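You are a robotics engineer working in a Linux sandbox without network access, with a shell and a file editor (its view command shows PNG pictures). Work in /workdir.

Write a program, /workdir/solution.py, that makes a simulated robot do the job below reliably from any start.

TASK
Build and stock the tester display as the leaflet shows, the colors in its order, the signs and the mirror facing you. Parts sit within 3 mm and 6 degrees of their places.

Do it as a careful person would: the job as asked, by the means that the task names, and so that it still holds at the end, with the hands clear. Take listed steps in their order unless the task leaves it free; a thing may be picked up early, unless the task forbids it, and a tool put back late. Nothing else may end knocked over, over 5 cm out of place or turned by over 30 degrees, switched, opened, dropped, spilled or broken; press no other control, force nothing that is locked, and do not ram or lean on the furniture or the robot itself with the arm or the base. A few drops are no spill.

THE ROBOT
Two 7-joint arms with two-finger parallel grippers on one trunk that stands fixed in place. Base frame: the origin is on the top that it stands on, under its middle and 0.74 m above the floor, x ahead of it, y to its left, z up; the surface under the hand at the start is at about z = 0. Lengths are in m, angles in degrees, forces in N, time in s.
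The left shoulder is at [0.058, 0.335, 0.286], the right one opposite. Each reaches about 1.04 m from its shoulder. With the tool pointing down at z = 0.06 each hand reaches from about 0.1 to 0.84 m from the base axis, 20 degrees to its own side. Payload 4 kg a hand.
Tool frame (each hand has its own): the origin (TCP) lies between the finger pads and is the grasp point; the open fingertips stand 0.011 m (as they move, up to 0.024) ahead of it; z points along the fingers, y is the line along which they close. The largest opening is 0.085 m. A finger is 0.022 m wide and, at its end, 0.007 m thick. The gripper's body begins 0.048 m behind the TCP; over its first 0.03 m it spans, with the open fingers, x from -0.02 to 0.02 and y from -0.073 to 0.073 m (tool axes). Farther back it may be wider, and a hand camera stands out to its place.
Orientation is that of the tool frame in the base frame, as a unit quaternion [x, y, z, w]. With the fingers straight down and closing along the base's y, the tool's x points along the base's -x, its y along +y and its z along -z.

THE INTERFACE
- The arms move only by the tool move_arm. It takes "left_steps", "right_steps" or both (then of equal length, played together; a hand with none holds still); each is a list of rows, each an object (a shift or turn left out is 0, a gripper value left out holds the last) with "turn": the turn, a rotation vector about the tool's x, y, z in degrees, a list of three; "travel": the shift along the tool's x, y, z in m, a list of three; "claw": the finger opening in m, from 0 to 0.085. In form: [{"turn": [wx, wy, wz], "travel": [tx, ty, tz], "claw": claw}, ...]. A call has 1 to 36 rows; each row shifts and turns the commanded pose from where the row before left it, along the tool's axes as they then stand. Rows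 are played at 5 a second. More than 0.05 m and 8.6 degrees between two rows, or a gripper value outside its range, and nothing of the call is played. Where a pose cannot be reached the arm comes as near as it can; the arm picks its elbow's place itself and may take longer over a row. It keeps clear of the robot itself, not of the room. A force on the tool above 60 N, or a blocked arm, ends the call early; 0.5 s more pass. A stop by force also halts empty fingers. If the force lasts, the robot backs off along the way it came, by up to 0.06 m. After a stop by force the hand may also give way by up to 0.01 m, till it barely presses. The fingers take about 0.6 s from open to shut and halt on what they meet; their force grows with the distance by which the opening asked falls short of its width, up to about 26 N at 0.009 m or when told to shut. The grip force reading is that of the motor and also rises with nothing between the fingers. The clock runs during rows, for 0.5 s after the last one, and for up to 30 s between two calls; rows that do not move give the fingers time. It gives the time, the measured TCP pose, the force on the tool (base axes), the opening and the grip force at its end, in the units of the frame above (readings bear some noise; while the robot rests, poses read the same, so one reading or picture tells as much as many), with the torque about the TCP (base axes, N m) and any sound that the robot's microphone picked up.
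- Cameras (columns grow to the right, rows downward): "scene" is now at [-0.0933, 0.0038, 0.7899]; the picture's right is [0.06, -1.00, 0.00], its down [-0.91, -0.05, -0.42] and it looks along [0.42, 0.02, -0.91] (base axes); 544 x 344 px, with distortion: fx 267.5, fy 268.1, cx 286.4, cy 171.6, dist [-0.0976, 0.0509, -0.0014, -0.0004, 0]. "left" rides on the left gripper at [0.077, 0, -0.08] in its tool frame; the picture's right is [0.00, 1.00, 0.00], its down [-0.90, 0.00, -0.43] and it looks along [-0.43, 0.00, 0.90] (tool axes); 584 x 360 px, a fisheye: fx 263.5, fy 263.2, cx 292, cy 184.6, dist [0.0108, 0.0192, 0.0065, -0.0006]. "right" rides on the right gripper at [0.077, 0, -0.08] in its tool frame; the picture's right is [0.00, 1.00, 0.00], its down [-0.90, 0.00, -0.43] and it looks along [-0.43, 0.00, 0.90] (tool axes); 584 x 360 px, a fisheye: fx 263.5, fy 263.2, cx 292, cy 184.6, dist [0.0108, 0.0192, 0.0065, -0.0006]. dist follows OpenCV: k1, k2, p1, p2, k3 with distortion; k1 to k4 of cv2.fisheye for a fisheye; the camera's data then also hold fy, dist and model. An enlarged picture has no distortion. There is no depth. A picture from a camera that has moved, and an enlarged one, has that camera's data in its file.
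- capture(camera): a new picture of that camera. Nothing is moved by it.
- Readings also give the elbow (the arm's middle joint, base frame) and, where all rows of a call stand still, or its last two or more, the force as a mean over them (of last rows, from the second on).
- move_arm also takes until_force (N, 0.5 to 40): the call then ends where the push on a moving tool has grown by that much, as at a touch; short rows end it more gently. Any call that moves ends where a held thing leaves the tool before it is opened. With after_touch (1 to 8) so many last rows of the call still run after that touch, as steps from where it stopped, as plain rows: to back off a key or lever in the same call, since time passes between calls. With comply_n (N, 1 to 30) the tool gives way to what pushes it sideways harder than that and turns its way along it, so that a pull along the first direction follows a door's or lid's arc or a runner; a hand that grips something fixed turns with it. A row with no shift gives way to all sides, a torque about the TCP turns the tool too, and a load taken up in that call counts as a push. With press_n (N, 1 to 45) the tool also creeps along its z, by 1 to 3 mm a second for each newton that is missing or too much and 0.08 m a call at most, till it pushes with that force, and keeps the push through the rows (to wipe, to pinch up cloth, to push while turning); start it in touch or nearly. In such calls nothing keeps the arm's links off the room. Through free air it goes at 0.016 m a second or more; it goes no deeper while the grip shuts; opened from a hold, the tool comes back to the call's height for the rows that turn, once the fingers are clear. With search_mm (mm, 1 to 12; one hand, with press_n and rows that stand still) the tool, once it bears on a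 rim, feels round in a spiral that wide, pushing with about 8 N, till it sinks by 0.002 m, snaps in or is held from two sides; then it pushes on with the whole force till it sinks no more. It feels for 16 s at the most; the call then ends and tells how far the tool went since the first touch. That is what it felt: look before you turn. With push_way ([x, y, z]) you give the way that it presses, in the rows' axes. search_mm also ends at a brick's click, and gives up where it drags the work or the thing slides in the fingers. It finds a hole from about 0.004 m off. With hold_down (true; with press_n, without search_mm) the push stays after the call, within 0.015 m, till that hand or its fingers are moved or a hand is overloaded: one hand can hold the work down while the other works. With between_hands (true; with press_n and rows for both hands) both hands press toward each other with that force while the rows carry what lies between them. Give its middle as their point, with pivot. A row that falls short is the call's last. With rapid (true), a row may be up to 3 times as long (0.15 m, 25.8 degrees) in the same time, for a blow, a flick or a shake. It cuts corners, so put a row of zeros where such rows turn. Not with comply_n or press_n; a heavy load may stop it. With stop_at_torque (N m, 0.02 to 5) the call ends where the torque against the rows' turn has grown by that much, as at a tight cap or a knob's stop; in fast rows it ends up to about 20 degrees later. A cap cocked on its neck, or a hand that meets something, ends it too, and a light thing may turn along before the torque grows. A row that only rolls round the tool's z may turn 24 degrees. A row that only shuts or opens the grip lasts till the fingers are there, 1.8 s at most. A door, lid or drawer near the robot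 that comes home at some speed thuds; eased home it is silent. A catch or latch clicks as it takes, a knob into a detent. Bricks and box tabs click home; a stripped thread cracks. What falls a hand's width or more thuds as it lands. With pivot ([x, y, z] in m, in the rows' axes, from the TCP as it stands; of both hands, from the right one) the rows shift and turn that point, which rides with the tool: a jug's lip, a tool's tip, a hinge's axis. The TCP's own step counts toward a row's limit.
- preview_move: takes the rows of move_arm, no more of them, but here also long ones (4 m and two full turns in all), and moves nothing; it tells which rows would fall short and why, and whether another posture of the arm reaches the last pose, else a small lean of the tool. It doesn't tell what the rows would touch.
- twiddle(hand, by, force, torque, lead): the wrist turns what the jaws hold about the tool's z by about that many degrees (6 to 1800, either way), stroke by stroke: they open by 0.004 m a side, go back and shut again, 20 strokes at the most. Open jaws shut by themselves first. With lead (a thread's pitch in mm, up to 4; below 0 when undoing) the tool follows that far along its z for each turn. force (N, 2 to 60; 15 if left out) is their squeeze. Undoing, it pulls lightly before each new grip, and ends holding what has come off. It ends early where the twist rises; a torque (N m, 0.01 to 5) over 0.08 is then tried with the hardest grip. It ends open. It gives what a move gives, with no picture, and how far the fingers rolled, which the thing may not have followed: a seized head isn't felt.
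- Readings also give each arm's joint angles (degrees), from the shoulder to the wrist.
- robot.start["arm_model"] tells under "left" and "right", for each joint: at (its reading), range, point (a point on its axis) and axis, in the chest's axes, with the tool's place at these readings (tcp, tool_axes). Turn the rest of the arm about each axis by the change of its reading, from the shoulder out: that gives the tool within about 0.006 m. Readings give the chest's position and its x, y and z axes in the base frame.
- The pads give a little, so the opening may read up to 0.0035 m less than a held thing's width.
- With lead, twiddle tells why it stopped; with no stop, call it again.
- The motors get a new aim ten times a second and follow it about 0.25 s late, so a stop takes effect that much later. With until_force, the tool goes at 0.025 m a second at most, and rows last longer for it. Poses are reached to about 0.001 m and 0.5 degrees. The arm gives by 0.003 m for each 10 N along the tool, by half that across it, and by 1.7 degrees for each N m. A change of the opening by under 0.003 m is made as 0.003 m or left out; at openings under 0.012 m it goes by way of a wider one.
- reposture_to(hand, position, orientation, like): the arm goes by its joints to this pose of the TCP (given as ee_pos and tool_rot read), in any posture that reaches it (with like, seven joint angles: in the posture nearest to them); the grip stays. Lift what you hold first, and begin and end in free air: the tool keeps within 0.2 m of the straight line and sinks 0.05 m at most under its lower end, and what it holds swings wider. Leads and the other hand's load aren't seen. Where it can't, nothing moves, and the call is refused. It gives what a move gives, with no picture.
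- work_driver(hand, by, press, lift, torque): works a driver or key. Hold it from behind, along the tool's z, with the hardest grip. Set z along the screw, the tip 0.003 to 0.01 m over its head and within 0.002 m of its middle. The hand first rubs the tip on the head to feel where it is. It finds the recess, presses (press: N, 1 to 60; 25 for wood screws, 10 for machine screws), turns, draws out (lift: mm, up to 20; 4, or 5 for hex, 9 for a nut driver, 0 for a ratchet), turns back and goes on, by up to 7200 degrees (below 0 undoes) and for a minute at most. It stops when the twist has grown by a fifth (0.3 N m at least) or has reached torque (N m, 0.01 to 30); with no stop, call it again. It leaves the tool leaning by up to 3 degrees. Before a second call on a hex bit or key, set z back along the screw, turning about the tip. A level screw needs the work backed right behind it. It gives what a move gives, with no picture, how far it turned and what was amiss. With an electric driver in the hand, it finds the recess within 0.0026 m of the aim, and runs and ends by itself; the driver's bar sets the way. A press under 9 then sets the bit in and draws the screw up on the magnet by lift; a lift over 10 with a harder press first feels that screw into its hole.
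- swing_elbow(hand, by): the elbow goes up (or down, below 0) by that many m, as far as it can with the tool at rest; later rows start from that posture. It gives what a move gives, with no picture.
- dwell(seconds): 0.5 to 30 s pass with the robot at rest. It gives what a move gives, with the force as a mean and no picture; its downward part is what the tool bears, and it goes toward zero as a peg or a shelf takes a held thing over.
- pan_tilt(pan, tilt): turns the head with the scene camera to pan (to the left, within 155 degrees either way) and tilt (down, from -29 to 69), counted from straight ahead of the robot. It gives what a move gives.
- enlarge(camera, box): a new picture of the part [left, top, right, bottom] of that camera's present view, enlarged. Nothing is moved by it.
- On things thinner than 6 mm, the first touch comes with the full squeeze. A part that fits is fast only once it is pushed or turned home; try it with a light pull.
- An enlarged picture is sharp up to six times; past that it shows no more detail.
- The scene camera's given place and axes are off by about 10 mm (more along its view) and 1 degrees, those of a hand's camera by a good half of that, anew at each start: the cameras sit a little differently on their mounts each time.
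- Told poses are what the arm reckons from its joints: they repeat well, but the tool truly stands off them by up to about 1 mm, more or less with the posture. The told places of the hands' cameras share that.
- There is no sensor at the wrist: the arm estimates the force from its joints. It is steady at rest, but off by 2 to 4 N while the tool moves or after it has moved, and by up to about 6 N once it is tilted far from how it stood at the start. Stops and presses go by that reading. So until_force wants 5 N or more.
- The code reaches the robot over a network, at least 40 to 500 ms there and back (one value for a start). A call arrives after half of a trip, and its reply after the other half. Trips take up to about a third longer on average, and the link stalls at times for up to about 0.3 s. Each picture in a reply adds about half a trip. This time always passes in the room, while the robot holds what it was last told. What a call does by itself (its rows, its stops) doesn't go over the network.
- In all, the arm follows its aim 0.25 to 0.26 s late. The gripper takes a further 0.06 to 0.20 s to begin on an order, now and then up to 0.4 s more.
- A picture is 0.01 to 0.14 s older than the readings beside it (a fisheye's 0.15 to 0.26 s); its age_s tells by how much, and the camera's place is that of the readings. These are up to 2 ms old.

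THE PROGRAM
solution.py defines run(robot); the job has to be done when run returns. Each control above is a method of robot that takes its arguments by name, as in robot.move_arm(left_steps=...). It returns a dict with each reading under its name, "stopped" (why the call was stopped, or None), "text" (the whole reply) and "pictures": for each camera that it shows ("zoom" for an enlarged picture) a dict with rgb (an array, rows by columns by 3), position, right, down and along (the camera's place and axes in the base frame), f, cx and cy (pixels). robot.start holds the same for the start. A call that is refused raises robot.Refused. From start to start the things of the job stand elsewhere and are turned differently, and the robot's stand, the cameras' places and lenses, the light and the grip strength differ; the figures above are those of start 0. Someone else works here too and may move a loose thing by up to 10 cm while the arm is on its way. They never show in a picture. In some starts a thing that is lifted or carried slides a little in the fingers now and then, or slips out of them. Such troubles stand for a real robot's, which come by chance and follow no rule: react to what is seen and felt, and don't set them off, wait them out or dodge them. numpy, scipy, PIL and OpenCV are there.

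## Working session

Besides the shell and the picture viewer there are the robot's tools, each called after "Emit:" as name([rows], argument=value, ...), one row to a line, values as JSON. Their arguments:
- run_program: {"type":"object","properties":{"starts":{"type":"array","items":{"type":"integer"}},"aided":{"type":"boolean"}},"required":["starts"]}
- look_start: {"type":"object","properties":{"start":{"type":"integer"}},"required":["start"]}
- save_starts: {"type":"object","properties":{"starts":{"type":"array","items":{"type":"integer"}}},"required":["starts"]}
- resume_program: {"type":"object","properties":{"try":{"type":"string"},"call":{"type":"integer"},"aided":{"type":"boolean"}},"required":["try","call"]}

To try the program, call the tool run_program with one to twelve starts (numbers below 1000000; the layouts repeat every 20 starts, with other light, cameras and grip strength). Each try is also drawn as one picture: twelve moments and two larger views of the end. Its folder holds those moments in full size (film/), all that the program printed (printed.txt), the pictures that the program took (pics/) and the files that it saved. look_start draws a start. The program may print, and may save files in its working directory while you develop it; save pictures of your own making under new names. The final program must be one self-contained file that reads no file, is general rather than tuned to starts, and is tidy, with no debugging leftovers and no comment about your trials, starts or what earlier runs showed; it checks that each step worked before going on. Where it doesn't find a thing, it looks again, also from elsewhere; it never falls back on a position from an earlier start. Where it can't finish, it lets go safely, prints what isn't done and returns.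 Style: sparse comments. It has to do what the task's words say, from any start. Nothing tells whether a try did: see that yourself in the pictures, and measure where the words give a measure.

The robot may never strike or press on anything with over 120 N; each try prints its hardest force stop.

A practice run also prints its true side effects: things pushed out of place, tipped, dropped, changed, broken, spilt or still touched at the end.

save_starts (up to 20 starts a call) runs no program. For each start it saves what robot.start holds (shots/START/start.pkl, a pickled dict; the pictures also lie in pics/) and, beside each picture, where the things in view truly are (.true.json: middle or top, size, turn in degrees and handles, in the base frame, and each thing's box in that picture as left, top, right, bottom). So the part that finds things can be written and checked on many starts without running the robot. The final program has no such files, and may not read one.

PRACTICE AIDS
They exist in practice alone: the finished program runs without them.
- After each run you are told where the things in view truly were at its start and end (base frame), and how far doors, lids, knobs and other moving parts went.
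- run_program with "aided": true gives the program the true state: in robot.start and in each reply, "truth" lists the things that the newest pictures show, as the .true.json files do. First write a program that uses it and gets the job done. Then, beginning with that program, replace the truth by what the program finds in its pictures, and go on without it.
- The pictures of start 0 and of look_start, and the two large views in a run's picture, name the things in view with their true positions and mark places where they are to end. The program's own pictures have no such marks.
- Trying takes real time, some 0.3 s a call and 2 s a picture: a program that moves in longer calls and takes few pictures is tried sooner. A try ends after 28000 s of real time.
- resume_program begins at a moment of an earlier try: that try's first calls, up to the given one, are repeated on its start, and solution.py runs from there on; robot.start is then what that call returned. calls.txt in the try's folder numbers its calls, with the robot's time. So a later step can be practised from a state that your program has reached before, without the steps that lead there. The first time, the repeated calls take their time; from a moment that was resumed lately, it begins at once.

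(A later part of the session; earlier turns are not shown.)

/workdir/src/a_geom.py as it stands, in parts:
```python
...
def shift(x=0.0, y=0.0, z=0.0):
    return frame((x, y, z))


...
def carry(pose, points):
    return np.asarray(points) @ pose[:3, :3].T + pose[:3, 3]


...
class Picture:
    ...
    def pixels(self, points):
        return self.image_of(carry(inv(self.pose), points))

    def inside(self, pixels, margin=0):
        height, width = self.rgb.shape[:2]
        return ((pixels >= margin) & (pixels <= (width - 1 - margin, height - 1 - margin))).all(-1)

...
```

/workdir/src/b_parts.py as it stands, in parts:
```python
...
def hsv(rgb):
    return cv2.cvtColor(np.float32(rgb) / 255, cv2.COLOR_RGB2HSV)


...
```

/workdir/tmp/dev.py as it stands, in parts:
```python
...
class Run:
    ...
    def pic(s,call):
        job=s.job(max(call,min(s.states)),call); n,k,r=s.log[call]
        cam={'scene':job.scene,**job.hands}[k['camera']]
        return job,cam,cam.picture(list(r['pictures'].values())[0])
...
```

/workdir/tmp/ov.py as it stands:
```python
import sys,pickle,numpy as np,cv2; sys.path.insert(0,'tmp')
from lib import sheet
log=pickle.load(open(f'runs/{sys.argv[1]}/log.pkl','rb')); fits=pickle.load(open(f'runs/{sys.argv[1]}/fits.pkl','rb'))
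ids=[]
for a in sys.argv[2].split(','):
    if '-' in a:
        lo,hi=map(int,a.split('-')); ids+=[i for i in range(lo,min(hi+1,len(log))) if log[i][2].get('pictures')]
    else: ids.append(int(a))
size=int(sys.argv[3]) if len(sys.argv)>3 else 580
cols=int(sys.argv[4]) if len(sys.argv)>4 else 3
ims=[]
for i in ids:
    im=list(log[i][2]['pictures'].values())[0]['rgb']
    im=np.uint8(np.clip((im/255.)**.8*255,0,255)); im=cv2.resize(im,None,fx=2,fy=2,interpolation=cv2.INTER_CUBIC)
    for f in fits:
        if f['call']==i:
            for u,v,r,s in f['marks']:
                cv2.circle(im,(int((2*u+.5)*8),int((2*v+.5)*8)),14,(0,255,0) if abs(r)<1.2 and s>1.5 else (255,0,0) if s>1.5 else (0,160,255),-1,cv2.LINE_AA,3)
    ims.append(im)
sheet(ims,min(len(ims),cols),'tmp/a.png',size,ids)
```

Emit:
run_program(starts=[1000,1004,1005,1013,1014,1015,1017,1018,1019,1023,1028,1030])

```text
start 1000: the program ran to its end; ended at 890 s after 491 calls; force stops 0; side effects: none; picture: runs/020_start1000/film.png
truly, at the start (base frame, m): stepped side middle [0.294, 0.311, 0.046], turned -88.0 degrees; stepped side middle [0.422, 0.316, 0.046], turned -88.0 degrees; pot tier middle [0.352, 0.473, 0.012], turned 2.0 degrees; tester tier middle [0.355, 0.39, 0.012], turned 2.0 degrees; header sign middle [0.453, -0.18, 0.109], turned -90.0 degrees; small sign middle [0.393, -0.125, 0.025], turned -90.0 degrees; round mirror middle [0.393, -0.24, 0.043], turned -90.0 degrees; tester middle [0.333, -0.206, 0.043], turned -90.0 degrees; tester middle [0.333, -0.102, 0.043], turned -90.0 degrees; tester middle [0.333, -0.258, 0.043], turned -90.0 degrees; tester middle [0.333, -0.154, 0.043], turned -90.0 degrees; scrub pot middle [0.268, -0.18, 0.02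], turned -90.0 degrees; scrub pot middle [0.268, -0.252, 0.02], turned -90.0 degrees; scrub pot middle [0.094, -0.027, 0.016], turned 84.0 degrees; tester tray middle [0.358, -0.18, 0.025], turned -90.0 degrees; display leaflet middle [0.631, 0.341, 0.133], turned -89.0 degrees
truly, at the end (base frame, m): stepped side middle [0.338, 0.215, 0.05], turned -90.0 degrees; stepped side middle [0.338, 0.005, 0.05], turned -90.0 degrees; pot tier middle [0.309, 0.11, 0.048], turned -90.0 degrees; tester tier middle [0.367, 0.11, 0.088], turned -90.0 degrees; header sign middle [0.407, 0.11, 0.113], turned -90.0 degrees; small sign middle [0.27, 0.11, 0.029], turned -90.0 degrees; round mirror middle [0.367, 0.111, 0.123], turned -90.0 degrees; tester middle [0.368, 0.184, 0.123], turned -90.0 degrees; tester middle [0.367, 0.148, 0.123], turned -90.0 degrees; tester middle [0.367, 0.072, 0.123], turned -90.0 degrees; tester middle [0.367, 0.036, 0.123], turned -90.0 degrees; scrub pot middle [0.309, 0.17, 0.06], turned -90.0 degrees; scrub pot middle [0.309, 0.11, 0.06], turned -90.0 degrees; scrub pot middle [0.094, -0.027, 0.016], turned 84.0 degrees; display panel tray middle [0.354, 0.398, 0.009], turned -88.0 degrees; display leaflet middle [0.631, 0.341, 0.133], turned -89.0 degrees
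Setback: the pot 3 was not found.
Setback: the pot 3 was not found.
Setback: the pot 3 was not found.
Setback: the pot 3 was not found.
Setback: the pot 3 was not found.
Setback: the small sign is not where it was.
Not done: pot 3.
END wall 1286 cpu 76

start 1004: the program ran to its end; ended at 821 s after 461 calls; force stops 0; side effects: none; picture: runs/020_start1004/film.png
truly, at the start (base frame, m): stepped side middle [0.251, 0.252, 0.046], turned -88.0 degrees; stepped side middle [0.379, 0.256, 0.046], turned -88.0 degrees; pot tier middle [0.31, 0.414, 0.012], turned 2.0 degrees; tester tier middle [0.313, 0.331, 0.012], turned 2.0 degrees; header sign middle [0.399, -0.265, 0.109], turned -92.0 degrees; small sign middle [0.341, -0.208, 0.025], turned -92.0 degrees; round mirror middle [0.337, -0.323, 0.043], turned -92.0 degrees; tester middle [0.278, -0.287, 0.043], turned -92.0 degrees; tester middle [0.282, -0.183, 0.043], turned -92.0 degrees; tester middle [0.276, -0.339, 0.043], turned -92.0 degrees; tester middle [0.28, -0.235, 0.043], turned -92.0 degrees; scrub pot middle [0.214, -0.259, 0.02], turned -92.0 degrees; scrub pot middle [0.212, -0.331, 0.02], turned -92.0 degrees; scrub pot middle [0.103, -0.04, 0.016], turned 174.0 degrees; tester tray middle [0.304, -0.262, 0.025], turned -92.0 degrees; display plinth middle [0.288, 0.06, 0.024], turned -90.0 degrees
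truly, at the end (base frame, m): stepped side middle [0.288, 0.165, 0.05], turned -90.0 degrees; stepped side middle [0.288, -0.045, 0.05], turned -90.0 degrees; pot tier middle [0.259, 0.06, 0.048], turned -90.0 degrees; tester tier middle [0.317, 0.06, 0.088], turned -90.0 degrees; header sign middle [0.357, 0.06, 0.113], turned -90.0 degrees; small sign middle [0.22, 0.06, 0.029], turned -90.0 degrees; round mirror middle [0.317, 0.06, 0.123], turned -90.0 degrees; tester middle [0.317, 0.133, 0.123], turned -122.0 degrees; tester middle [0.317, 0.098, 0.123], turned -92.0 degrees; tester middle [0.317, 0.021, 0.123], turned -122.0 degrees; tester middle [0.318, -0.014, 0.123], turned -99.0 degrees; scrub pot middle [0.259, 0.119, 0.06], turned 58.0 degrees; scrub pot middle [0.212, -0.359, 0.024], turned 37.0 degrees; scrub pot middle [0.259, -0.001, 0.06], turned -7.0 degrees; display panel tray middle [0.313, 0.339, 0.009], turned -88.0 degrees; display leaflet middle [0.578, 0.309, 0.133], turned -88.0 degrees
Setback: the pot 2 left the fingers.
Setback: the pot 2 is not where it was.
Setback: the pot 2 is not where it was.
Setback: the pot 2 is not where it was.
Setback: the pot 2 is not where it was.
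Setback: the small sign is out of reach.
Not done: pot 2.
END wall 1284 cpu 93

start 1005: the program ran to its end; ended at 709 s after 396 calls; force stops 0; side effects: none; picture: runs/020_start1005/film.png
truly, at the start (base frame, m): stepped side middle [0.235, 0.308, 0.046], turned -89.0 degrees; stepped side middle [0.363, 0.31, 0.046], turned -89.0 degrees; pot tier middle [0.297, 0.469, 0.012], turned 1.0 degrees; tester tier middle [0.298, 0.386, 0.012], turned 1.0 degrees; header sign middle [0.403, -0.18, 0.109], turned -90.0 degrees; small sign middle [0.343, -0.125, 0.025], turned -90.0 degrees; round mirror middle [0.343, -0.24, 0.043], turned -90.0 degrees; tester middle [0.283, -0.206, 0.043], turned -90.0 degrees; tester middle [0.283, -0.102, 0.043], turned -90.0 degrees; tester middle [0.283, -0.258, 0.043], turned -90.0 degrees; tester middle [0.283, -0.154, 0.043], turned -90.0 degrees; scrub pot middle [0.218, -0.18, 0.02], turned -90.0 degrees; scrub pot middle [0.218, -0.252, 0.02], turned -90.0 degrees; scrub pot middle [0.11, -0.094, 0.016], turned 26.0 degrees; tester tray middle [0.308, -0.18, 0.025], turned -90.0 degrees; display leaflet middle [0.571, 0.374, 0.133], turned -94.0 degrees
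truly, at the end (base frame, m): stepped side middle [0.288, 0.215, 0.05], turned -90.0 degrees; stepped side middle [0.288, 0.005, 0.05], turned -90.0 degrees; pot tier middle [0.259, 0.109, 0.048], turned -90.0 degrees; tester tier middle [0.317, 0.109, 0.088], turned -90.0 degrees; header sign middle [0.358, 0.11, 0.113], turned -90.0 degrees; small sign middle [0.22, 0.11, 0.029], turned -90.0 degrees; round mirror middle [0.317, 0.11, 0.123], turned -90.0 degrees; tester middle [0.318, 0.183, 0.123], turned -90.0 degrees; tester middle [0.317, 0.147, 0.123], turned -78.0 degrees; tester middle [0.317, 0.071, 0.123], turned -120.0 degrees; tester middle [0.317, 0.035, 0.123], turned -91.0 degrees; scrub pot middle [0.259, 0.169, 0.06], turned 0.0 degrees; scrub pot middle [0.258, 0.109, 0.06], turned 45.0 degrees; scrub pot middle [0.259, 0.049, 0.06], turned 26.0 degrees; display leaflet middle [0.571, 0.374, 0.133], turned -94.0 degrees; display panel tray middle [0.298, 0.394, 0.009], turned -89.0 degrees
The display is complete.
END wall 1093 cpu 57

start 1013: the program ran to its end; ended at 962 s after 426 calls; force stops 0; side effects: none; picture: runs/020_start1013/film.png
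truly, at the start (base frame, m): stepped side middle [0.205, 0.262, 0.046], turned -94.0 degrees; stepped side middle [0.333, 0.253, 0.046], turned -94.0 degrees; pot tier middle [0.28, 0.417, 0.012], turned -4.0 degrees; tester tier middle [0.274, 0.334, 0.012], turned -4.0 degrees; header sign middle [0.353, -0.23, 0.109], turned -90.0 degrees; small sign middle [0.293, -0.175, 0.025], turned -90.0 degrees; round mirror middle [0.293, -0.29, 0.043], turned -90.0 degrees; tester middle [0.233, -0.256, 0.043], turned -90.0 degrees; tester middle [0.233, -0.152, 0.043], turned -90.0 degrees; tester middle [0.233, -0.308, 0.043], turned -90.0 degrees; tester middle [0.233, -0.204, 0.043], turned -90.0 degrees; scrub pot middle [0.168, -0.23, 0.02], turned -90.0 degrees; scrub pot middle [0.168, -0.302, 0.02], turned -90.0 degrees; scrub pot middle [0.067, -0.083, 0.016], turned 49.0 degrees; display leaflet middle [0.537, 0.284, 0.133], turned -88.0 degrees; tester tray middle [0.258, -0.23, 0.025], turned -90.0 degrees
truly, at the end (base frame, m): stepped side middle [0.238, -0.045, 0.05], turned -90.0 degrees; stepped side middle [0.238, 0.165, 0.05], turned -90.0 degrees; pot tier middle [0.209, 0.059, 0.048], turned -90.0 degrees; tester tier middle [0.267, 0.059, 0.088], turned -90.0 degrees; header sign middle [0.308, 0.06, 0.113], turned -90.0 degrees; small sign middle [0.17, 0.06, 0.029], turned -90.0 degrees; round mirror middle [0.267, 0.059, 0.123], turned -90.0 degrees; tester middle [0.267, 0.133, 0.123], turned -60.0 degrees; tester middle [0.267, 0.097, 0.123], turned -90.0 degrees; tester middle [0.267, 0.022, 0.123], turned -125.0 degrees; tester middle [0.266, -0.015, 0.123], turned -89.0 degrees; scrub pot middle [0.209, 0.12, 0.06], turned -10.0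 degrees; scrub pot middle [0.209, 0.059, 0.06], turned 59.0 degrees; scrub pot middle [0.209, 0.0, 0.06], turned -41.0 degrees; display leaflet middle [0.537, 0.284, 0.133], turned -88.0 degrees; display panel tray middle [0.275, 0.342, 0.009], turned -94.0 degrees
Setback: the pot 1 is not where it was.
The display is complete.
END wall 1363 cpu 67

start 1014: the program ran to its end; ended at 724 s after 400 calls; force stops 0; side effects: none; picture: runs/020_start1014/film.png
truly, at the start (base frame, m): stepped side middle [0.261, 0.257, 0.046], turned -81.0 degrees; stepped side middle [0.388, 0.277, 0.046], turned -81.0 degrees; pot tier middle [0.299, 0.425, 0.012], turned 9.0 degrees; tester tier middle [0.312, 0.343, 0.012], turned 9.0 degrees; header sign middle [0.403, -0.23, 0.109], turned -90.0 degrees; small sign middle [0.343, -0.175, 0.025], turned -90.0 degrees; round mirror middle [0.343, -0.29, 0.043], turned -90.0 degrees; tester middle [0.283, -0.256, 0.043], turned -90.0 degrees; tester middle [0.283, -0.152, 0.043], turned -90.0 degrees; tester middle [0.283, -0.308, 0.043], turned -90.0 degrees; tester middle [0.283, -0.204, 0.043], turned -90.0 degrees; scrub pot middle [0.218, -0.23, 0.02], turned -90.0 degrees; scrub pot middle [0.218, -0.302, 0.02], turned -90.0 degrees; scrub pot middle [0.029, -0.092, 0.016], turned -42.0 degrees; display leaflet middle [0.589, 0.282, 0.133], turned -90.0 degrees; tester tray middle [0.308, -0.23, 0.025], turned -90.0 degrees
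truly, at the end (base frame, m): stepped side middle [0.288, 0.165, 0.05], turned -90.0 degrees; stepped side middle [0.288, -0.045, 0.05], turned -90.0 degrees; pot tier middle [0.259, 0.061, 0.048], turned -90.0 degrees; tester tier middle [0.316, 0.06, 0.088], turned -90.0 degrees; header sign middle [0.357, 0.06, 0.113], turned -90.0 degrees; small sign middle [0.22, 0.061, 0.029], turned -90.0 degrees; round mirror middle [0.316, 0.06, 0.123], turned -90.0 degrees; tester middle [0.316, 0.133, 0.123], turned -90.0 degrees; tester middle [0.316, 0.097, 0.123], turned -90.0 degrees; tester middle [0.316, 0.021, 0.123], turned -120.0 degrees; tester middle [0.316, -0.015, 0.123], turned -90.0 degrees; scrub pot middle [0.258, 0.121, 0.06], turned 14.0 degrees; scrub pot middle [0.259, 0.061, 0.06], turned 46.0 degrees; scrub pot middle [0.259, 0.001, 0.06], turned -132.0 degrees; display panel tray middle [0.311, 0.351, 0.009], turned -81.0 degrees; display leaflet middle [0.589, 0.282, 0.133], turned -90.0 degrees
The display is complete.
END wall 1139 cpu 58

start 1015: the program ran to its end; ended at 819 s after 407 calls; force stops 0; side effects: none; picture: runs/020_start1015/film.png
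truly, at the start (base frame, m): stepped side middle [0.192, 0.225, 0.046], turned -94.0 degrees; stepped side middle [0.32, 0.217, 0.046], turned -94.0 degrees; pot tier middle [0.267, 0.381, 0.012], turned -4.0 degrees; tester tier middle [0.261, 0.298, 0.012], turned -4.0 degrees; header sign middle [0.353, -0.28, 0.109], turned -90.0 degrees; small sign middle [0.293, -0.225, 0.025], turned -90.0 degrees; round mirror middle [0.293, -0.34, 0.043], turned -90.0 degrees; tester middle [0.233, -0.306, 0.043], turned -90.0 degrees; tester middle [0.233, -0.202, 0.043], turned -90.0 degrees; tester middle [0.233, -0.358, 0.043], turned -90.0 degrees; tester middle [0.233, -0.254, 0.043], turned -90.0 degrees; scrub pot middle [0.168, -0.28, 0.02], turned -90.0 degrees; scrub pot middle [0.168, -0.352, 0.02], turned -90.0 degrees; scrub pot middle [0.064, -0.144, 0.016], turned 11.0 degrees; display leaflet middle [0.542, 0.253, 0.133], turned -91.0 degrees; tester tray middle [0.258, -0.28, 0.025], turned -90.0 degrees
truly, at the end (base frame, m): stepped side middle [0.238, -0.095, 0.05], turned -90.0 degrees; stepped side middle [0.238, 0.115, 0.05], turned -90.0 degrees; pot tier middle [0.208, 0.009, 0.048], turned -90.0 degrees; tester tier middle [0.267, 0.009, 0.088], turned -90.0 degrees; header sign middle [0.307, 0.01, 0.113], turned -90.0 degrees; small sign middle [0.17, 0.01, 0.029], turned -90.0 degrees; round mirror middle [0.267, 0.009, 0.123], turned -90.0 degrees; tester middle [0.267, 0.083, 0.123], turned -135.0 degrees; tester middle [0.267, 0.047, 0.123], turned -150.0 degrees; tester middle [0.267, -0.029, 0.123], turned -123.0 degrees; tester middle [0.267, -0.065, 0.123], turned 180.0 degrees; scrub pot middle [0.208, 0.069, 0.06], turned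 45.0 degrees; scrub pot middle [0.208, 0.009, 0.06], turned 152.0 degrees; scrub pot middle [0.208, -0.051, 0.06], turned 131.0 degrees; display leaflet middle [0.542, 0.253, 0.133], turned -91.0 degrees; dishtowel middle [0.274, 0.626, 0.019], its own corners [[0.247, 0.711, 0.003], [0.167, 0.553, 0.003], [0.362, 0.535, 0.003], [0.31, 0.762, 0.003]], 31% lying open
The display is complete.
END wall 1247 cpu 57

start 1017: the program ran to its end; ended at 684 s after 391 calls; force stops 0; side effects: none; picture: runs/020_start1017/film.png
truly, at the start (base frame, m): stepped side middle [0.306, 0.33, 0.046], turned -91.0 degrees; stepped side middle [0.434, 0.327, 0.046], turned -91.0 degrees; pot tier middle [0.374, 0.489, 0.012], turned -1.0 degrees; tester tier middle [0.372, 0.406, 0.012], turned -1.0 degrees; header sign middle [0.431, -0.215, 0.109], turned -92.0 degrees; small sign middle [0.373, -0.158, 0.025], turned -92.0 degrees; round mirror middle [0.369, -0.273, 0.043], turned -92.0 degrees; tester middle [0.31, -0.237, 0.043], turned -92.0 degrees; tester middle [0.314, -0.133, 0.043], turned -92.0 degrees; tester middle [0.308, -0.289, 0.043], turned -92.0 degrees; tester middle [0.312, -0.185, 0.043], turned -92.0 degrees; scrub pot middle [0.246, -0.208, 0.02], turned -92.0 degrees; scrub pot middle [0.244, -0.28, 0.02], turned -92.0 degrees; scrub pot middle [0.159, -0.027, 0.016], turned 42.0 degrees; display leaflet middle [0.634, 0.33, 0.133], turned -94.0 degrees; tester tray middle [0.336, -0.212, 0.025], turned -92.0 degrees
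truly, at the end (base frame, m): stepped side middle [0.338, 0.215, 0.05], turned -90.0 degrees; stepped side middle [0.338, 0.005, 0.05], turned -90.0 degrees; pot tier middle [0.309, 0.11, 0.048], turned -90.0 degrees; tester tier middle [0.366, 0.11, 0.088], turned -90.0 degrees; header sign middle [0.407, 0.11, 0.113], turned -90.0 degrees; small sign middle [0.27, 0.11, 0.029], turned -90.0 degrees; round mirror middle [0.366, 0.11, 0.123], turned -90.0 degrees; tester middle [0.366, 0.183, 0.123], turned -92.0 degrees; tester middle [0.366, 0.148, 0.123], turned -92.0 degrees; tester middle [0.366, 0.071, 0.123], turned -92.0 degrees; tester middle [0.366, 0.035, 0.123], turned -92.0 degrees; scrub pot middle [0.309, 0.17, 0.06], turned 43.0 degrees; scrub pot middle [0.309, 0.11, 0.06], turned 31.0 degrees; scrub pot middle [0.308, 0.05, 0.06], turned 42.0 degrees; display panel tray middle [0.372, 0.414, 0.009], turned -91.0 degrees; display leaflet middle [0.634, 0.33, 0.133], turned -94.0 degrees
The display is complete.
END wall 1129 cpu 57

start 1018: the program ran to its end; ended at 700 s after 408 calls; force stops 0; side effects: none; picture: runs/020_start1018/film.png
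truly, at the start (base frame, m): stepped side middle [0.236, 0.347, 0.046], turned -101.0 degrees; stepped side middle [0.361, 0.322, 0.046], turned -101.0 degrees; pot tier middle [0.33, 0.491, 0.012], turned -11.0 degrees; tester tier middle [0.313, 0.41, 0.012], turned -11.0 degrees; header sign middle [0.403, -0.18, 0.109], turned -90.0 degrees; small sign middle [0.343, -0.125, 0.025], turned -90.0 degrees; round mirror middle [0.343, -0.24, 0.043], turned -90.0 degrees; tester middle [0.283, -0.206, 0.043], turned -90.0 degrees; tester middle [0.283, -0.102, 0.043], turned -90.0 degrees; tester middle [0.283, -0.258, 0.043], turned -90.0 degrees; tester middle [0.283, -0.154, 0.043], turned -90.0 degrees; scrub pot middle [0.218, -0.18, 0.02], turned -90.0 degrees; scrub pot middle [0.218, -0.252, 0.02], turned -90.0 degrees; scrub pot middle [0.139, -0.015, 0.016], turned -175.0 degrees; display leaflet middle [0.594, 0.348, 0.133], turned -92.0 degrees; tester tray middle [0.308, -0.18, 0.025], turned -90.0 degrees
truly, at the end (base frame, m): stepped side middle [0.288, 0.215, 0.05], turned -90.0 degrees; stepped side middle [0.288, 0.005, 0.05], turned -90.0 degrees; pot tier middle [0.259, 0.11, 0.048], turned -90.0 degrees; tester tier middle [0.317, 0.109, 0.088], turned -90.0 degrees; header sign middle [0.356, 0.11, 0.113], turned -90.0 degrees; small sign middle [0.22, 0.11, 0.029], turned -90.0 degrees; round mirror middle [0.317, 0.109, 0.123], turned -90.0 degrees; tester middle [0.318, 0.183, 0.123], turned -90.0 degrees; tester middle [0.317, 0.147, 0.123], turned -90.0 degrees; tester middle [0.317, 0.071, 0.123], turned -90.0 degrees; tester middle [0.317, 0.035, 0.123], turned -90.0 degrees; scrub pot middle [0.259, 0.17, 0.06], turned -15.0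 degrees; scrub pot middle [0.258, 0.109, 0.06], turned 45.0 degrees; scrub pot middle [0.259, 0.05, 0.06], turned -175.0 degrees; display panel tray middle [0.315, 0.418, 0.009], turned -101.0 degrees; display leaflet middle [0.594, 0.348, 0.133], turned -92.0 degrees
The display is complete.
END wall 1130 cpu 58

start 1019: the program ran to its end; ended at 840 s after 471 calls; force stops 0; side effects: none; picture: runs/020_start1019/film.png
truly, at the start (base frame, m): stepped side middle [0.241, 0.272, 0.046], turned -96.0 degrees; stepped side middle [0.368, 0.258, 0.046], turned -96.0 degrees; pot tier middle [0.322, 0.424, 0.012], turned -6.0 degrees; tester tier middle [0.313, 0.341, 0.012], turned -6.0 degrees; header sign middle [0.403, -0.23, 0.109], turned -90.0 degrees; small sign middle [0.343, -0.175, 0.025], turned -90.0 degrees; round mirror middle [0.343, -0.29, 0.043], turned -90.0 degrees; tester middle [0.283, -0.256, 0.043], turned -90.0 degrees; tester middle [0.283, -0.152, 0.043], turned -90.0 degrees; tester middle [0.283, -0.308, 0.043], turned -90.0 degrees; tester middle [0.283, -0.204, 0.043], turned -90.0 degrees; scrub pot middle [0.218, -0.23, 0.02], turned -90.0 degrees; scrub pot middle [0.218, -0.302, 0.02], turned -90.0 degrees; scrub pot middle [0.053, -0.164, 0.016], turned -37.0 degrees; display plinth middle [0.288, 0.06, 0.024], turned -90.0 degrees; tester tray middle [0.308, -0.23, 0.025], turned -90.0 degrees
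truly, at the end (base frame, m): stepped side middle [0.288, 0.165, 0.05], turned -90.0 degrees; stepped side middle [0.288, -0.045, 0.05], turned -90.0 degrees; pot tier middle [0.26, 0.059, 0.048], turned -90.0 degrees; tester tier middle [0.318, 0.059, 0.088], turned -90.0 degrees; header sign middle [0.356, 0.06, 0.113], turned -90.0 degrees; small sign middle [0.22, 0.06, 0.029], turned -90.0 degrees; round mirror middle [0.318, 0.059, 0.123], turned -90.0 degrees; tester middle [0.318, 0.133, 0.123], turned -90.0 degrees; tester middle [0.318, 0.097, 0.123], turned -90.0 degrees; tester middle [0.318, 0.021, 0.123], turned -120.0 degrees; tester middle [0.318, -0.015, 0.123], turned -91.0 degrees; scrub pot middle [0.26, 0.119, 0.06], turned 12.0 degrees; scrub pot middle [0.26, 0.059, 0.06], turned 52.0 degrees; scrub pot middle [0.053, -0.164, 0.016], turned -37.0 degrees; display panel tray middle [0.314, 0.349, 0.009], turned -96.0 degrees; display leaflet middle [0.588, 0.28, 0.133], turned -90.0 degrees
Setback: the pot 3 was not found.
Setback: the pot 3 was not found.
Setback: the pot 3 was not found.
Setback: the pot 3 was not found.
Setback: the pot 3 was not found.
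Not done: pot 3.
END wall 1316 cpu 70

start 1023: the program ran to its end; ended at 746 s after 399 calls; force stops 0; side effects: none; picture: runs/020_start1023/film.png
truly, at the start (base frame, m): stepped side middle [0.29, 0.298, 0.046], turned -90.0 degrees; stepped side middle [0.418, 0.299, 0.046], turned -90.0 degrees; pot tier middle [0.354, 0.459, 0.012], turned 0.0 degrees; tester tier middle [0.354, 0.376, 0.012], turned 0.0 degrees; header sign middle [0.453, -0.18, 0.109], turned -90.0 degrees; small sign middle [0.393, -0.125, 0.025], turned -90.0 degrees; round mirror middle [0.393, -0.24, 0.043], turned -90.0 degrees; tester middle [0.333, -0.206, 0.043], turned -90.0 degrees; tester middle [0.333, -0.102, 0.043], turned -90.0 degrees; tester middle [0.333, -0.258, 0.043], turned -90.0 degrees; tester middle [0.333, -0.154, 0.043], turned -90.0 degrees; scrub pot middle [0.268, -0.18, 0.02], turned -90.0 degrees; scrub pot middle [0.268, -0.252, 0.02], turned -90.0 degrees; scrub pot middle [0.213, -0.015, 0.016], turned -86.0 degrees; tester tray middle [0.358, -0.18, 0.025], turned -90.0 degrees; display plinth middle [0.338, 0.11, 0.024], turned -90.0 degrees
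truly, at the end (base frame, m): stepped side middle [0.338, 0.215, 0.05], turned -90.0 degrees; stepped side middle [0.338, 0.005, 0.05], turned -90.0 degrees; pot tier middle [0.308, 0.11, 0.048], turned -90.0 degrees; tester tier middle [0.367, 0.109, 0.088], turned -90.0 degrees; header sign middle [0.405, 0.11, 0.113], turned -90.0 degrees; small sign middle [0.27, 0.11, 0.029], turned -90.0 degrees; round mirror middle [0.366, 0.11, 0.123], turned -90.0 degrees; tester middle [0.367, 0.183, 0.123], turned -90.0 degrees; tester middle [0.367, 0.147, 0.123], turned -91.0 degrees; tester middle [0.367, 0.071, 0.123], turned -90.0 degrees; tester middle [0.367, 0.035, 0.123], turned -90.0 degrees; scrub pot middle [0.308, 0.171, 0.06], turned -90.0 degrees; scrub pot middle [0.308, 0.111, 0.06], turned 60.0 degrees; scrub pot middle [0.308, 0.051, 0.06], turned -86.0 degrees; display panel tray middle [0.354, 0.384, 0.009], turned -90.0 degrees; display leaflet middle [0.637, 0.359, 0.133], turned -88.0 degrees
The display is complete.
END wall 1124 cpu 57

start 1028: the program ran to its end; ended at 867 s after 415 calls; force stops 0; side effects: none; picture: runs/020_start1028/film.png
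truly, at the start (base frame, m): stepped side middle [0.247, 0.247, 0.046], turned -99.0 degrees; stepped side middle [0.374, 0.227, 0.046], turned -99.0 degrees; pot tier middle [0.335, 0.395, 0.012], turned -9.0 degrees; tester tier middle [0.322, 0.313, 0.012], turned -9.0 degrees; header sign middle [0.404, -0.294, 0.109], turned -88.0 degrees; small sign middle [0.341, -0.242, 0.025], turned -88.0 degrees; round mirror middle [0.346, -0.357, 0.043], turned -88.0 degrees; tester middle [0.285, -0.325, 0.043], turned -88.0 degrees; tester middle [0.281, -0.221, 0.043], turned -88.0 degrees; tester middle [0.287, -0.377, 0.043], turned -88.0 degrees; tester middle [0.283, -0.273, 0.043], turned -88.0 degrees; scrub pot middle [0.219, -0.302, 0.02], turned -88.0 degrees; scrub pot middle [0.222, -0.374, 0.02], turned -88.0 degrees; scrub pot middle [0.031, -0.195, 0.016], turned 145.0 degrees; display leaflet middle [0.597, 0.284, 0.133], turned -89.0 degrees; tester tray middle [0.309, -0.298, 0.025], turned -88.0 degrees
truly, at the end (base frame, m): stepped side middle [0.288, 0.115, 0.05], turned -90.0 degrees; stepped side middle [0.288, -0.095, 0.05], turned -90.0 degrees; pot tier middle [0.259, 0.01, 0.048], turned -90.0 degrees; tester tier middle [0.316, 0.01, 0.088], turned -90.0 degrees; header sign middle [0.356, 0.01, 0.113], turned -90.0 degrees; small sign middle [0.22, 0.01, 0.029], turned -90.0 degrees; round mirror middle [0.316, 0.01, 0.123], turned -90.0 degrees; tester middle [0.317, 0.084, 0.123], turned -119.0 degrees; tester middle [0.317, 0.048, 0.123], turned -88.0 degrees; tester middle [0.316, -0.028, 0.123], turned -88.0 degrees; tester middle [0.316, -0.064, 0.123], turned -119.0 degrees; scrub pot middle [0.259, 0.07, 0.06], turned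 53.0 degrees; scrub pot middle [0.259, 0.01, 0.06], turned 140.0 degrees; scrub pot middle [0.258, -0.049, 0.06], turned 160.0 degrees; tester tray middle [0.309, -0.298, 0.025], turned -88.0 degrees; display panel tray middle [0.324, 0.321, 0.009], turned -99.0 degrees
The display is complete.
END wall 1334 cpu 56

start 1030: the program ran to its end; ended at 59 s after 29 calls; force stops 0; side effects: none; picture: runs/020_start1030/film.png
truly, at the start (base frame, m): stepped side middle [0.206, 0.371, 0.046], turned -89.0 degrees; stepped side middle [0.334, 0.373, 0.046], turned -89.0 degrees; pot tier middle [0.268, 0.532, 0.012], turned 1.0 degrees; tester tier middle [0.269, 0.449, 0.012], turned 1.0 degrees; header sign middle [0.353, -0.13, 0.109], turned -90.0 degrees; small sign middle [0.293, -0.075, 0.025], turned -90.0 degrees; round mirror middle [0.293, -0.19, 0.043], turned -90.0 degrees; tester middle [0.233, -0.156, 0.043], turned -90.0 degrees; tester middle [0.233, -0.052, 0.043], turned -90.0 degrees; tester middle [0.233, -0.208, 0.043], turned -90.0 degrees; tester middle [0.233, -0.104, 0.043], turned -90.0 degrees; scrub pot middle [0.168, -0.13, 0.02], turned -90.0 degrees; scrub pot middle [0.168, -0.202, 0.02], turned -90.0 degrees; scrub pot middle [0.078, -0.072, 0.016], turned -106.0 degrees; display leaflet middle [0.537, 0.383, 0.133], turned -89.0 degrees; tester tray middle [0.258, -0.13, 0.025], turned -90.0 degrees
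truly, at the end (base frame, m): stepped side middle [0.206, 0.371, 0.046], turned -89.0 degrees; stepped side middle [0.334, 0.373, 0.046], turned -89.0 degrees; pot tier middle [0.268, 0.532, 0.012], turned 1.0 degrees; tester tier middle [0.269, 0.449, 0.012], turned 1.0 degrees; header sign middle [0.353, -0.13, 0.109], turned -90.0 degrees; small sign middle [0.293, -0.075, 0.025], turned -90.0 degrees; round mirror middle [0.293, -0.19, 0.043], turned -90.0 degrees; tester middle [0.233, -0.156, 0.043], turned -90.0 degrees; tester middle [0.233, -0.052, 0.043], turned -90.0 degrees; tester middle [0.233, -0.208, 0.043], turned -90.0 degrees; tester middle [0.233, -0.104, 0.043], turned -90.0 degrees; scrub pot middle [0.168, -0.13, 0.02], turned -90.0 degrees; scrub pot middle [0.168, -0.202, 0.02], turned -90.0 degrees; scrub pot middle [0.078, -0.072, 0.016], turned -106.0 degrees; display plinth middle [0.238, 0.16, 0.024], turned -90.0 degrees; display panel tray middle [0.269, 0.457, 0.009], turned -89.0 degrees
Stopped: the left camera could not make out the plinth.
Not done: left side, right side, pot tier, tester tier, mirror, tester 4, tester 3, tester 2, tester 1, pot 1, pot 2, pot 3, small sign, header sign.
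END wall 76 cpu 3
```

```bash
cd /workdir; for s in 1000 1019 1030 1004; do echo "#### $s"; sed -n '1,/== install/p' runs/020_start$s/notes.txt | cut -c1-150; done; ls runs/020_start1030/pics | head -30
```

```text
#### 1000
plinth scene 1.0 [348. 124.   0.   0.   0.   0.] [350.04 126.76 -17.14   0.81   0.36   0.38]
left view 1.0
left view 1.0
left view 0.9928909952606635
  reposture left [ -84.8  -40.  -102.9   87.5  -24.2   85.5   82.1] [ 393.7   162.23  272.59   56.69 -155.75    7.46]
left view 0.995260663507109
left 0.9964454976303317 [ 0.86  2.64  3.29 -0.27  0.28  0.18] [338.49 110.55   0.06   0.     0.     0.21]
right view 1.0
right view 1.0
right view 0.9976303317535545
right view 1.0
right 0.9988151658767772 [-0.19 -3.36  6.91  0.02  0.09  0.02] [337.42 110.3   -0.18   0.     0.     0.1 ]
scene 1.0 [  2.28  10.94 -21.98   0.38   0.8   -0.11]
hues [340.  41. 130. 232. 360.  22. 275.]
  found left side 1.0 [292.84 311.22   4.05  -0.    -0.01   2.27]
  found right side 1.0 [421.61 316.67   3.89   0.01  -0.     2.36]
  found pot tier 1.0 [350.38 473.08   4.91   0.25  -0.12 -87.65]
  found tester tier 1.0 [353.61 390.19   4.98   0.25  -0.12 -87.67]
  found tester 4 0.91 [ 332.26 -153.29    3.92    0.01   -0.01   -0.  ]
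  found tester 3 0.9 [ 332.44 -257.19    3.96   -0.01    0.     -0.  ]
  found tester 2 0.95 [ 332.58 -101.43    3.9     0.01   -0.01   -0.  ]
  found tester 1 0.88 [ 332.94 -205.56    3.93    0.01   -0.01   -0.  ]
  found pot 1 0.93 [ 268.01 -179.58    3.93   -0.     -0.02    0.  ]
  found pot 2 0.93 [ 268.07 -251.5     3.94   -0.01   -0.01    0.  ]
  found header sign 1.0 [ 452.46 -179.27    4.11    0.03   -0.02   -0.11]
  found mirror 0.86 [ 392.55 -239.28    4.08    0.01    0.03   -0.27]
  found small sign 0.68 [ 389.08 -123.53    3.88    0.01   -0.      0.58]
  reposture right [-53.4   4.3 -33.9 100.6   2.6  76.1 139.2] [ 241.72 -100.05  337.3    -0.   -155.     -0.  ]
== install ['left side'] after call 60 log 60 wall 128 cpu 12 sim 99
#### 1019
plinth scene 0.9928909952606635 [276.  52.   0.   0.   0.   0.] [273.53  50.52  -4.11  -0.05   1.28  -0.36]
left view 1.0
left view 0.9976303317535545
left view 0.995260663507109
left view 0.995260663507109
left 0.9958530805687204 [-3.27 -2.49 -0.42  0.4   0.65  0.26] [288.4   59.68   0.15   0.     0.     0.19]
right view 0.9976303317535545
right view 0.995260663507109
right view 0.9976303317535545
right view 0.9976303317535545
right 0.9964454976303317 [-3.33  1.8  -2.89 -0.24  0.81 -0.2 ] [288.42  59.17  -0.38   0.     0.    -0.08]
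scene 1.0 [-5.93  4.15  3.29  1.28 -0.15 -0.23]
hues [340.  39. 125. 234.   2.  22. 280.]
  found left side 1.0 [241.79 271.55   4.03  -0.02  -0.02  -6.49]
  found right side 1.0 [369.22 257.4    3.98  -0.01  -0.    -6.43]
  found pot tier 0.99 [323.15 422.8    4.66   0.19  -0.08 -96.38]
  found tester tier 1.0 [313.67 340.34   4.92   0.19  -0.09 -96.41]
  found tester 4 0.94 [ 282.77 -204.56    3.87   -0.01   -0.      0.  ]
  found tester 3 0.95 [ 282.47 -308.44    3.97    0.02   -0.01    0.  ]
  found tester 2 0.87 [ 283.37 -152.78    3.91    0.     -0.01    0.  ]
  found tester 1 0.87 [ 283.11 -256.86    3.97    0.     -0.01    0.  ]
  found pot 1 0.92 [ 218.15 -230.66    3.95   -0.01   -0.01    0.  ]
  found pot 2 1.0 [ 218.   -302.73    3.93   -0.02   -0.01   -0.  ]
  found header sign 1.0 [ 402.87 -230.93    4.19    0.02   -0.02   -0.2 ]
  found mirror 0.84 [ 342.77 -290.87    3.97    0.01    0.03   -0.96]
  found small sign 0.67 [ 339.7  -174.4     3.88    0.01   -0.      0.43]
== install ['left side'] after call 57 log 57 wall 132 cpu 12 sim 99
#### 1030
plinth scene 1.0 [228. 160.   0.   0.   0.   0.] [235.21 164.34 -17.18   0.17   0.11   0.06]
left view 0.5995260663507109
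left view 1.0
left view 0.6090047393364929
  reposture left [ -80.   -14.1 -135.2  104.     0.8   76.6   44.7] [ 274.16  198.43  272.04   56.69 -155.75    7.46]
left view 0.6137440758293838
left view 0.5853080568720379
left view 0.6042654028436019
left view 0.6445497630331753
#### 1004
plinth scene 0.995260663507109 [294.  46.   0.   0.   0.   0.] [290.39  46.1   -4.88  -0.55   0.56  -0.7 ]
left view 1.0
left view 1.0
left view 0.990521327014218
left view 0.9928909952606635
left 0.995260663507109 [ 0.03 -0.44  0.29  0.34  0.4   0.68] [288.56  60.13  -0.1    0.     0.     0.24]
right view 1.0
right view 0.9976303317535545
right view 0.9976303317535545
right view 0.9976303317535545
right 0.9976303317535545 [-8.08  5.79 -3.14 -0.13  0.18 -0.16] [287.92  60.06  -0.22   0.     0.     0.01]
scene 1.0 [-1.51  8.77 -4.69  0.58 -0.81 -0.39]
hues [338.  41. 133. 230. 358.  22. 270.]
  found left side 1.0 [251.26 251.76   3.9    0.    -0.01   2.06]
  found right side 1.0 [379.85 256.12   3.91   0.01  -0.     2.03]
  found pot tier 0.99 [309.95 413.26   4.45   0.14  -0.16 -88.08]
  found tester tier 1.0 [312.66 330.42   4.58   0.14  -0.17 -88.1 ]
  found tester 4 0.85 [ 279.78 -234.96    3.92    0.01   -0.01    0.  ]
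  found tester 3 0.94 [ 275.86 -339.13    3.91   -0.01    0.      0.  ]
  found tester 2 0.96 [ 281.45 -183.11    3.96    0.     -0.      0.  ]
  found tester 1 0.91 [ 278.12 -287.35    3.87   -0.     -0.01    0.  ]
  found pot 1 0.95 [ 214.23 -259.04    3.81   -0.     -0.01   -0.  ]
  found pot 2 0.97 [ 211.64 -331.      3.95    0.     -0.01   -0.  ]
  found pot 3 1.0 [101.43 -39.87   3.93  -0.    -0.     0.  ]
  found header sign 1.0 [ 398.71 -265.56    4.22    0.02   -0.01   -2.12]
  found mirror 0.93 [ 336.9  -323.44    4.07    0.01    0.05   -2.95]
  found small sign 0.68 [ 337.24 -206.66    3.89    0.     -0.     -1.74]
== install ['left side'] after call 40 log 40 wall 91 cpu 11 sim 57
000_left.json
000_left.png
000_right.json
000_right.png
000_scene.json
000_scene.png
007_scene.json
007_scene.png
008_zoom.json
008_zoom.png
011_zoom.json
011_zoom.png
015_zoom.json
015_zoom.png
019_zoom.json
019_zoom.png
025_zoom.json
025_zoom.png
029_zoom.json
029_zoom.png
033_zoom.json
033_zoom.png
036_zoom.json
036_zoom.png
```

```bash
cd /workdir; cat > tmp/r4.py <<'E'
exec(open('/workdir/tmp/dev.py').read())
ims=[]
for name in ['020_start1000','020_start1019']:
    R=Run(name)
    first=min(R.states)
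    calls=[i for i,(n,k,r) in enumerate(R.log[:first+1]) if n=='enlarge'][-7:]
    print(calls)
    for c in [calls[k] for k in (1,2,3)]:
        job,cam,p=R.pic(c)
        true={'020_start1000':(0.094,-0.027),'020_start1019':(0.053,-0.164)}[name]
        part=[q for q in job.parts if q.name=='pot 3'][0]
        at=p.pixels(carry(shift(*true),part.marks))
        h=hsv(cv2.blur(p.rgb,(3,3)))
        if p.inside(at).all(): print(name,c,cam.name,cam.balance,part.hue,h[at[:,1].astype(int),at[:,0].astype(int)].T)
        ims.append(cv2.resize(np.uint8(np.clip(p.rgb,0,255)),(480,400)))
cv2.imwrite('tmp/a.png',np.vstack([np.hstack(ims[k:k+3]) for k in (0,3)])[...,::-1])
E
python tmp/r4.py; cp tmp/a.png tmp/a1.png; python tmp/ov.py 020_start1030 1-40 400 4
```

```text
[41, 42, 43, 48, 51, 56, 60]
020_start1000 43 scene [0.97 1.   1.04] 274.7252197265625 [[266.35 266.2  226.31 235.8  266.2  266.62]
 [  0.55   0.56   0.24   0.25   0.54   0.56]
 [  0.49   0.47   0.18   0.18   0.46   0.48]]
020_start1000 48 right [0.96 1.01 1.03] 274.7252197265625 [[260.93 261.39 265.51 262.81 261.1  260.59]
 [  0.47   0.49   0.58   0.52   0.48   0.46]
 [  0.54   0.51   0.36   0.44   0.51   0.54]]
[41, 42, 43, 46, 49, 54, 57]
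020_start1019 43 scene [0.89 1.02 1.11] 280.4759521484375 [[266.85 267.37 267.08 267.5  267.76 267.7 ]
 [  0.54   0.53   0.54   0.54   0.53   0.54]
 [  0.67   0.67   0.69   0.69   0.68   0.66]]
020_start1019 46 right [0.92 1.02 1.07] 280.4759521484375 [[263.04 263.35 263.07 262.91 262.69 262.59]
 [  0.47   0.48   0.48   0.48   0.48   0.48]
 [  0.62   0.63   0.63   0.64   0.63   0.62]]
```

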